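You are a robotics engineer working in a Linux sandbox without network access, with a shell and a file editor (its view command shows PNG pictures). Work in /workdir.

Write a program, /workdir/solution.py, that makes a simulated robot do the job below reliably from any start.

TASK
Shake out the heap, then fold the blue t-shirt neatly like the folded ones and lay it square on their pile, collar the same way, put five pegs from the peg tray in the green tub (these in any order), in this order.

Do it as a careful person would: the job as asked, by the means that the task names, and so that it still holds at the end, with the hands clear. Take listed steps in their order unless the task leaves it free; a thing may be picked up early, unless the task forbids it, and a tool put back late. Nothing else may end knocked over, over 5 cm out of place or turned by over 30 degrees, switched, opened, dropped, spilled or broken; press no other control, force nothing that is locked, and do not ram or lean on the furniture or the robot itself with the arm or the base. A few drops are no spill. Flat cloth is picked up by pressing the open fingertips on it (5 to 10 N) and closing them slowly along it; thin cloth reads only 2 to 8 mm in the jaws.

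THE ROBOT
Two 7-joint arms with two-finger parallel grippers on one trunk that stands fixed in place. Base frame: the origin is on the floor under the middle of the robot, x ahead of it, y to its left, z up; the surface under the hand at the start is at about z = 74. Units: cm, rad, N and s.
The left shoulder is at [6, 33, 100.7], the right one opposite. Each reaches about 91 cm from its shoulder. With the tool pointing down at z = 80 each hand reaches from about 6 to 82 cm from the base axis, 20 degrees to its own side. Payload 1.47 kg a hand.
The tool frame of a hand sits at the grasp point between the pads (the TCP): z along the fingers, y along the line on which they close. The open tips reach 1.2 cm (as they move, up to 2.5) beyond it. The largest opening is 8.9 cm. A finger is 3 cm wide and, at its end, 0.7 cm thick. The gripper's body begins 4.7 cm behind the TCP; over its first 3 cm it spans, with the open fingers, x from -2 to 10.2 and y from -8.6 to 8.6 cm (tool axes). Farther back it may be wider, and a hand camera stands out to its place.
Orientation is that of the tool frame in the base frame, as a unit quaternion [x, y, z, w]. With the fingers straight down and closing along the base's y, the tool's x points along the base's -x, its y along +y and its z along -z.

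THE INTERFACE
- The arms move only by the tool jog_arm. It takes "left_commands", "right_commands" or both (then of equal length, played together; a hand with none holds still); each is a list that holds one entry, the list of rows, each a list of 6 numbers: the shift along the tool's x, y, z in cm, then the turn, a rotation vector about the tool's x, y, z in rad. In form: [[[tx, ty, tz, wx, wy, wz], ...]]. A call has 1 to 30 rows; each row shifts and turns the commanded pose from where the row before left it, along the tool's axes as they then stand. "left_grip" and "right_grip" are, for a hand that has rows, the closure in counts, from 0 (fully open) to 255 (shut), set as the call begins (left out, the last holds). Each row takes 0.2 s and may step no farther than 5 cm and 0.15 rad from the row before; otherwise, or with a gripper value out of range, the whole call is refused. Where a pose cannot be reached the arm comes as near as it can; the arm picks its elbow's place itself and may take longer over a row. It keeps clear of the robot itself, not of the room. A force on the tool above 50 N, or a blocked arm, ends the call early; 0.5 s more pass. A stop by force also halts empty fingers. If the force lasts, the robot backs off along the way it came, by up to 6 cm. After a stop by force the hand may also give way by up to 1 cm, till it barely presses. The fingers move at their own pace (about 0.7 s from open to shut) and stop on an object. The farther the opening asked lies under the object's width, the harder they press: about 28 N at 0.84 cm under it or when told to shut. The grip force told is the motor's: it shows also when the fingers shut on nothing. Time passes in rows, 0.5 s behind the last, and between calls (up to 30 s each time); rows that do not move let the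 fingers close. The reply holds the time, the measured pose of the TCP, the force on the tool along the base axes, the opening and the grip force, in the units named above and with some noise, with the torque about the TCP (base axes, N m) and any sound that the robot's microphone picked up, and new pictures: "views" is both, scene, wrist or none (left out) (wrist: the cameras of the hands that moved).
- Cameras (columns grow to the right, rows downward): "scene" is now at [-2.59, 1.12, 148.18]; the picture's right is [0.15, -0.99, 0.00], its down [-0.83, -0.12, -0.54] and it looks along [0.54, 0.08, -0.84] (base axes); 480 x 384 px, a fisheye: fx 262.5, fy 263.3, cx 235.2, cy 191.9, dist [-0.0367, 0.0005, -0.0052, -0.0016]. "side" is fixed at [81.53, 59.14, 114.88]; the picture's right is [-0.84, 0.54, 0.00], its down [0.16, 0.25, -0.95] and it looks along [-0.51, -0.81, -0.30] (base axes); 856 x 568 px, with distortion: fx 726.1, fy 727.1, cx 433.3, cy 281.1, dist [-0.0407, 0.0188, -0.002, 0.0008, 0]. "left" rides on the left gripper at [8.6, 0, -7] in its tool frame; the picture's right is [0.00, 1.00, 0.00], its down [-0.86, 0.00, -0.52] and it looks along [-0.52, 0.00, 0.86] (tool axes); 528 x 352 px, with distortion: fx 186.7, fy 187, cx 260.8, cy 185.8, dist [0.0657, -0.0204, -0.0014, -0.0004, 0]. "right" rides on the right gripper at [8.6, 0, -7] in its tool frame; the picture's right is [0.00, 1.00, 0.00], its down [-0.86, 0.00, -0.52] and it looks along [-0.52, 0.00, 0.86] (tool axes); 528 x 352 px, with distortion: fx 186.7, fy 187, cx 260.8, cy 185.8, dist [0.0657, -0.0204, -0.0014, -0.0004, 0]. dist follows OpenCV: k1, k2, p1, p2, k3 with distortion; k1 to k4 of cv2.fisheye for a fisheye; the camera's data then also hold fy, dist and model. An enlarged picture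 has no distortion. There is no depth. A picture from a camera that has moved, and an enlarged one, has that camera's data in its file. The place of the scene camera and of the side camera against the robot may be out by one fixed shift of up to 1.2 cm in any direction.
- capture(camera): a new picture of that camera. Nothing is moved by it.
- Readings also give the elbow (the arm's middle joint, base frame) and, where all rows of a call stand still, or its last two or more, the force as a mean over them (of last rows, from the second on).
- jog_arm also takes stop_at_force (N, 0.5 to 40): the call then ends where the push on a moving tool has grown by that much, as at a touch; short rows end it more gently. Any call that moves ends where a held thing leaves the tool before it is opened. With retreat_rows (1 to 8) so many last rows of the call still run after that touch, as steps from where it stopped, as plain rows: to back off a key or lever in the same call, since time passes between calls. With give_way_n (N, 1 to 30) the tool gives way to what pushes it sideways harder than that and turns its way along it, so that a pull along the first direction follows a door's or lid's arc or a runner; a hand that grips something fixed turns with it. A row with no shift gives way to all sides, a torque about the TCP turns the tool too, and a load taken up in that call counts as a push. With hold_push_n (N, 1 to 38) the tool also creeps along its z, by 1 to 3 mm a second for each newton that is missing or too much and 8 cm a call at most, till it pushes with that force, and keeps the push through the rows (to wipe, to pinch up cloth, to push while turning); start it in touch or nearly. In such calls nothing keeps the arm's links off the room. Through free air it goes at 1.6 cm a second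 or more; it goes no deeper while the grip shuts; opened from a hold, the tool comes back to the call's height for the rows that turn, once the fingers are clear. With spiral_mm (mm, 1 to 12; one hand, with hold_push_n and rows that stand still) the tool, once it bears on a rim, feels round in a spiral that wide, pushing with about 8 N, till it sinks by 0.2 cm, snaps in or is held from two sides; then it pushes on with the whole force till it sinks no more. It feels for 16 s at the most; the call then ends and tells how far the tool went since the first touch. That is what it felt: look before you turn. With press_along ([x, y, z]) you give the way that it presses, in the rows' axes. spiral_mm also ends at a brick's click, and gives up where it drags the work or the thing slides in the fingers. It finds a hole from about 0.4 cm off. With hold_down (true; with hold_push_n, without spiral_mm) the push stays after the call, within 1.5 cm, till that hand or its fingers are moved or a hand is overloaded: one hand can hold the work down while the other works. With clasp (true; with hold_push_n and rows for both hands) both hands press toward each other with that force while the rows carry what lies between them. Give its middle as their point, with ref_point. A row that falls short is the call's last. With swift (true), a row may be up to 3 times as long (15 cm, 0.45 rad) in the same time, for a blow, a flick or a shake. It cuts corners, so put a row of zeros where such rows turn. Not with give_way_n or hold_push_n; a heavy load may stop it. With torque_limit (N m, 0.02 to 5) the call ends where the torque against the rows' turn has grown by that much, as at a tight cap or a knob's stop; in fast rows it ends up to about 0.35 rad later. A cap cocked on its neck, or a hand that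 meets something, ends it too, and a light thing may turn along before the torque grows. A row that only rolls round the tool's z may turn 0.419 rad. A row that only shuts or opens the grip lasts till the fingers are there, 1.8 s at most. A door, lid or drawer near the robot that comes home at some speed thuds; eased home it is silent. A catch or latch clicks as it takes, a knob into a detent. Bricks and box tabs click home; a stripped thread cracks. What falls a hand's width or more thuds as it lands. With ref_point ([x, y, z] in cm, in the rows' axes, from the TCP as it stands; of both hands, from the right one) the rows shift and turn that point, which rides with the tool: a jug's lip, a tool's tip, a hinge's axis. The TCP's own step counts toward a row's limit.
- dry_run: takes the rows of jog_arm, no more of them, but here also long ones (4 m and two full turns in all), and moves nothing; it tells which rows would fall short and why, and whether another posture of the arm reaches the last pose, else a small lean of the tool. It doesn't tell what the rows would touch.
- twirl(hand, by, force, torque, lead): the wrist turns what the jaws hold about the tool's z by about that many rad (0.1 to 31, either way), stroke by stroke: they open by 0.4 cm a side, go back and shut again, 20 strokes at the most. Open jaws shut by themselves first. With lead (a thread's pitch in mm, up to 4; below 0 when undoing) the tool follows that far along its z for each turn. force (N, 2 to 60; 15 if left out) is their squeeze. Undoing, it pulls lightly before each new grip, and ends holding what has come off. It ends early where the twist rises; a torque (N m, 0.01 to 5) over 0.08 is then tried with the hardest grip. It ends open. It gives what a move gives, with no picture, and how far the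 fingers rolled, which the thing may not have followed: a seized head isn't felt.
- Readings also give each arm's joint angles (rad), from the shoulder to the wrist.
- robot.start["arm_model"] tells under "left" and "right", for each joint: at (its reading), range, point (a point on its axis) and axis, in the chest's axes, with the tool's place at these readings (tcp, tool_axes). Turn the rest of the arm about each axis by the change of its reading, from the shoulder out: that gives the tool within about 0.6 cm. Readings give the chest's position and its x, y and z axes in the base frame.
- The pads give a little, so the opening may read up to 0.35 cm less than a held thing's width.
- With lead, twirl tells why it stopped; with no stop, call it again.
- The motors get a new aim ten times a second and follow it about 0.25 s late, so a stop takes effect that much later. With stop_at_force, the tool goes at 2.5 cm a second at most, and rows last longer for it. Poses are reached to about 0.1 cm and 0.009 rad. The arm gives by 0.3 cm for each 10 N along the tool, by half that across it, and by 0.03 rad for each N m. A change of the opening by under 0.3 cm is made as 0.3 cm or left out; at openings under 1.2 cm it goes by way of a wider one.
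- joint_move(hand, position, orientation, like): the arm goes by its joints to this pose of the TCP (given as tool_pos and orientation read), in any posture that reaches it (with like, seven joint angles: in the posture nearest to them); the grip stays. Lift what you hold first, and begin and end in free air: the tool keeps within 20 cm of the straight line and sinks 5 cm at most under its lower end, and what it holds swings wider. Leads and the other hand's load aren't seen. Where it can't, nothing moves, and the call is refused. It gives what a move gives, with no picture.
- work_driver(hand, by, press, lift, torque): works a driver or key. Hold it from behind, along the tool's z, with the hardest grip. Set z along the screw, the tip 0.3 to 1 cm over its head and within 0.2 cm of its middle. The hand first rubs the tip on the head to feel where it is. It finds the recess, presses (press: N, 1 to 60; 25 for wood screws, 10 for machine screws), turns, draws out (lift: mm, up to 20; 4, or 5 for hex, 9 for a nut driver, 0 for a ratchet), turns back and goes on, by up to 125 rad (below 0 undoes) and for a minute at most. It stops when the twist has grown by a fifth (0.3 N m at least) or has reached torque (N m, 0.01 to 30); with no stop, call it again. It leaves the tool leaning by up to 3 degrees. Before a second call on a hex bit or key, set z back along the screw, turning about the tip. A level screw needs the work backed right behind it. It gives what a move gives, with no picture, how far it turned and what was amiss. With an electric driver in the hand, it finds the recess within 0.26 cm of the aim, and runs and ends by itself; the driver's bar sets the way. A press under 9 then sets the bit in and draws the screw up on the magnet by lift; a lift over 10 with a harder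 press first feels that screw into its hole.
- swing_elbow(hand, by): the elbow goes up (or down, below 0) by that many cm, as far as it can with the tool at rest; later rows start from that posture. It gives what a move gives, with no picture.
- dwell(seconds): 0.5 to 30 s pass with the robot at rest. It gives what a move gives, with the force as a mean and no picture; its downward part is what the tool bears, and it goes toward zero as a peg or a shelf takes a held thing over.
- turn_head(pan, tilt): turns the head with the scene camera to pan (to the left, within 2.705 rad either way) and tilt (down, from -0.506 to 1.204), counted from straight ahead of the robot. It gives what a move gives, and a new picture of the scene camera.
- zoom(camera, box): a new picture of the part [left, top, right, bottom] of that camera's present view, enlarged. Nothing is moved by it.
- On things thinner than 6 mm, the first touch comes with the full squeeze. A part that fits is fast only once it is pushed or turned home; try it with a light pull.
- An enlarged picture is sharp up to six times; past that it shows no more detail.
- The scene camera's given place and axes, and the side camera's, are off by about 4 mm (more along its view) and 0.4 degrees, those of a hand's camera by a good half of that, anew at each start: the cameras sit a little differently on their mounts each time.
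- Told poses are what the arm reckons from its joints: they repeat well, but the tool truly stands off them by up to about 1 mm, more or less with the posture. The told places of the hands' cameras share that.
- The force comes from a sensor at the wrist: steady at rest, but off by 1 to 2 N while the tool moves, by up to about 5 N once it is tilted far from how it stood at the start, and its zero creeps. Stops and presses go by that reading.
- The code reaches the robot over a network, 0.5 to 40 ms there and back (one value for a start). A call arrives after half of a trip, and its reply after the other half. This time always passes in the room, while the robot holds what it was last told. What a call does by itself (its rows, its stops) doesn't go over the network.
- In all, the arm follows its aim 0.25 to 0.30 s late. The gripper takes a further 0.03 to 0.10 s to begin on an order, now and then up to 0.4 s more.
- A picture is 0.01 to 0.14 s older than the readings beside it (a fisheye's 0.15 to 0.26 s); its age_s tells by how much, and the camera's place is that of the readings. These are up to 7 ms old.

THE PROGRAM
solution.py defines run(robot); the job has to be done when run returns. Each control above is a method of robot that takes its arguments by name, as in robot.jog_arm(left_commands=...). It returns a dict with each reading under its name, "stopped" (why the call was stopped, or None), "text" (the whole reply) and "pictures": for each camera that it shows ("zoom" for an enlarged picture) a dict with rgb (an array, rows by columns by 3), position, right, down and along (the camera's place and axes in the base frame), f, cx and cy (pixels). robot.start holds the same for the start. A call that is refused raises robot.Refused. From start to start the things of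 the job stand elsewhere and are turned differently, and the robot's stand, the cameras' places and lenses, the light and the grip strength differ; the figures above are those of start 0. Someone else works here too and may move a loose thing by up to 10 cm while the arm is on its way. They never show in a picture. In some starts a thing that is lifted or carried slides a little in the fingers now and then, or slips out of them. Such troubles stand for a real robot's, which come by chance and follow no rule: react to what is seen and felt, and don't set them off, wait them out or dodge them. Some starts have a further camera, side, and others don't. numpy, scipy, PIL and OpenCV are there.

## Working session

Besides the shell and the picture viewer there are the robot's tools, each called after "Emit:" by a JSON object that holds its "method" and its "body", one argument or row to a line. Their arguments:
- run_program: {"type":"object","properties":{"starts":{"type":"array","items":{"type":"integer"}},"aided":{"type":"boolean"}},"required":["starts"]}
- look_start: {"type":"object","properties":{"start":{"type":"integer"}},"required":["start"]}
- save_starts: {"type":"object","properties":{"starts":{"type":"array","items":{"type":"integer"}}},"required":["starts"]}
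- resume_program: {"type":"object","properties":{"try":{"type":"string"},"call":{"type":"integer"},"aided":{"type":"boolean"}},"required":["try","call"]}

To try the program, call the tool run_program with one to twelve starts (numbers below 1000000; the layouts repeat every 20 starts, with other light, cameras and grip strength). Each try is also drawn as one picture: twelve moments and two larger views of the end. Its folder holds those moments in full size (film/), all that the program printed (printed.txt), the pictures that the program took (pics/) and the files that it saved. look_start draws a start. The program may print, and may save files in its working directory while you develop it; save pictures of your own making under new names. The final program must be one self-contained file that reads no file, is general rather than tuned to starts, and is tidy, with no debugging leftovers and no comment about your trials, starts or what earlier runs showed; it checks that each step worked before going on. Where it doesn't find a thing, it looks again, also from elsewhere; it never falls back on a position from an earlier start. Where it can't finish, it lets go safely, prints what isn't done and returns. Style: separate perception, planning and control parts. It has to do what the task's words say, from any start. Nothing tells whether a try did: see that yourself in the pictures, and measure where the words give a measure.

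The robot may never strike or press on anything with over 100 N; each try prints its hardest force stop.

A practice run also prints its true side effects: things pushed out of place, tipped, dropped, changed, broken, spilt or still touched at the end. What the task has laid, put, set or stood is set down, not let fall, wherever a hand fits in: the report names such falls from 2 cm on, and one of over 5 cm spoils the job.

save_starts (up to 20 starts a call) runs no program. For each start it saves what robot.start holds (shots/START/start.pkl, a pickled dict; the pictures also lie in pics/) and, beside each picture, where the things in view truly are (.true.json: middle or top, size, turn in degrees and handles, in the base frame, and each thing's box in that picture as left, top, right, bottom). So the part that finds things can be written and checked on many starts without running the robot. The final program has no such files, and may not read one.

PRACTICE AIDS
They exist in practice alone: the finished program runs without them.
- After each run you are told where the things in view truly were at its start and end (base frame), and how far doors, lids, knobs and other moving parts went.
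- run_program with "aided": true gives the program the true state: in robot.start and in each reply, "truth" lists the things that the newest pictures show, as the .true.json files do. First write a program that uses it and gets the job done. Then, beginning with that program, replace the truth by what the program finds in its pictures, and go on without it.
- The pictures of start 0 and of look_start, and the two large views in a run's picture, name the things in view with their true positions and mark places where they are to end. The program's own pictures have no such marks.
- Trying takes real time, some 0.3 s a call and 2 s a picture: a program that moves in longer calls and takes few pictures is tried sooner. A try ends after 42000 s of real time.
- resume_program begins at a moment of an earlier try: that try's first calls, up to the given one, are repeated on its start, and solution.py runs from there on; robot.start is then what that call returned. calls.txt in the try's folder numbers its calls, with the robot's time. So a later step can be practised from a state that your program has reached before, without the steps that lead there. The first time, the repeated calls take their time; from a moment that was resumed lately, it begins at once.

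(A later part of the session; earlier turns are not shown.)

```bash
cd /workdir && ls && wc -l dev/src/* solution.py
```

```text
__pycache__
dev
pics
runs
shots
solution.py
start0
tmp
   133 dev/src/a_head.py
   121 dev/src/b_cam.py
   215 dev/src/c_see.py
   222 dev/src/d_plan.py
   238 dev/src/e_ctl.py
   537 dev/src/f_job.py
  1466 solution.py
  2932 total
```

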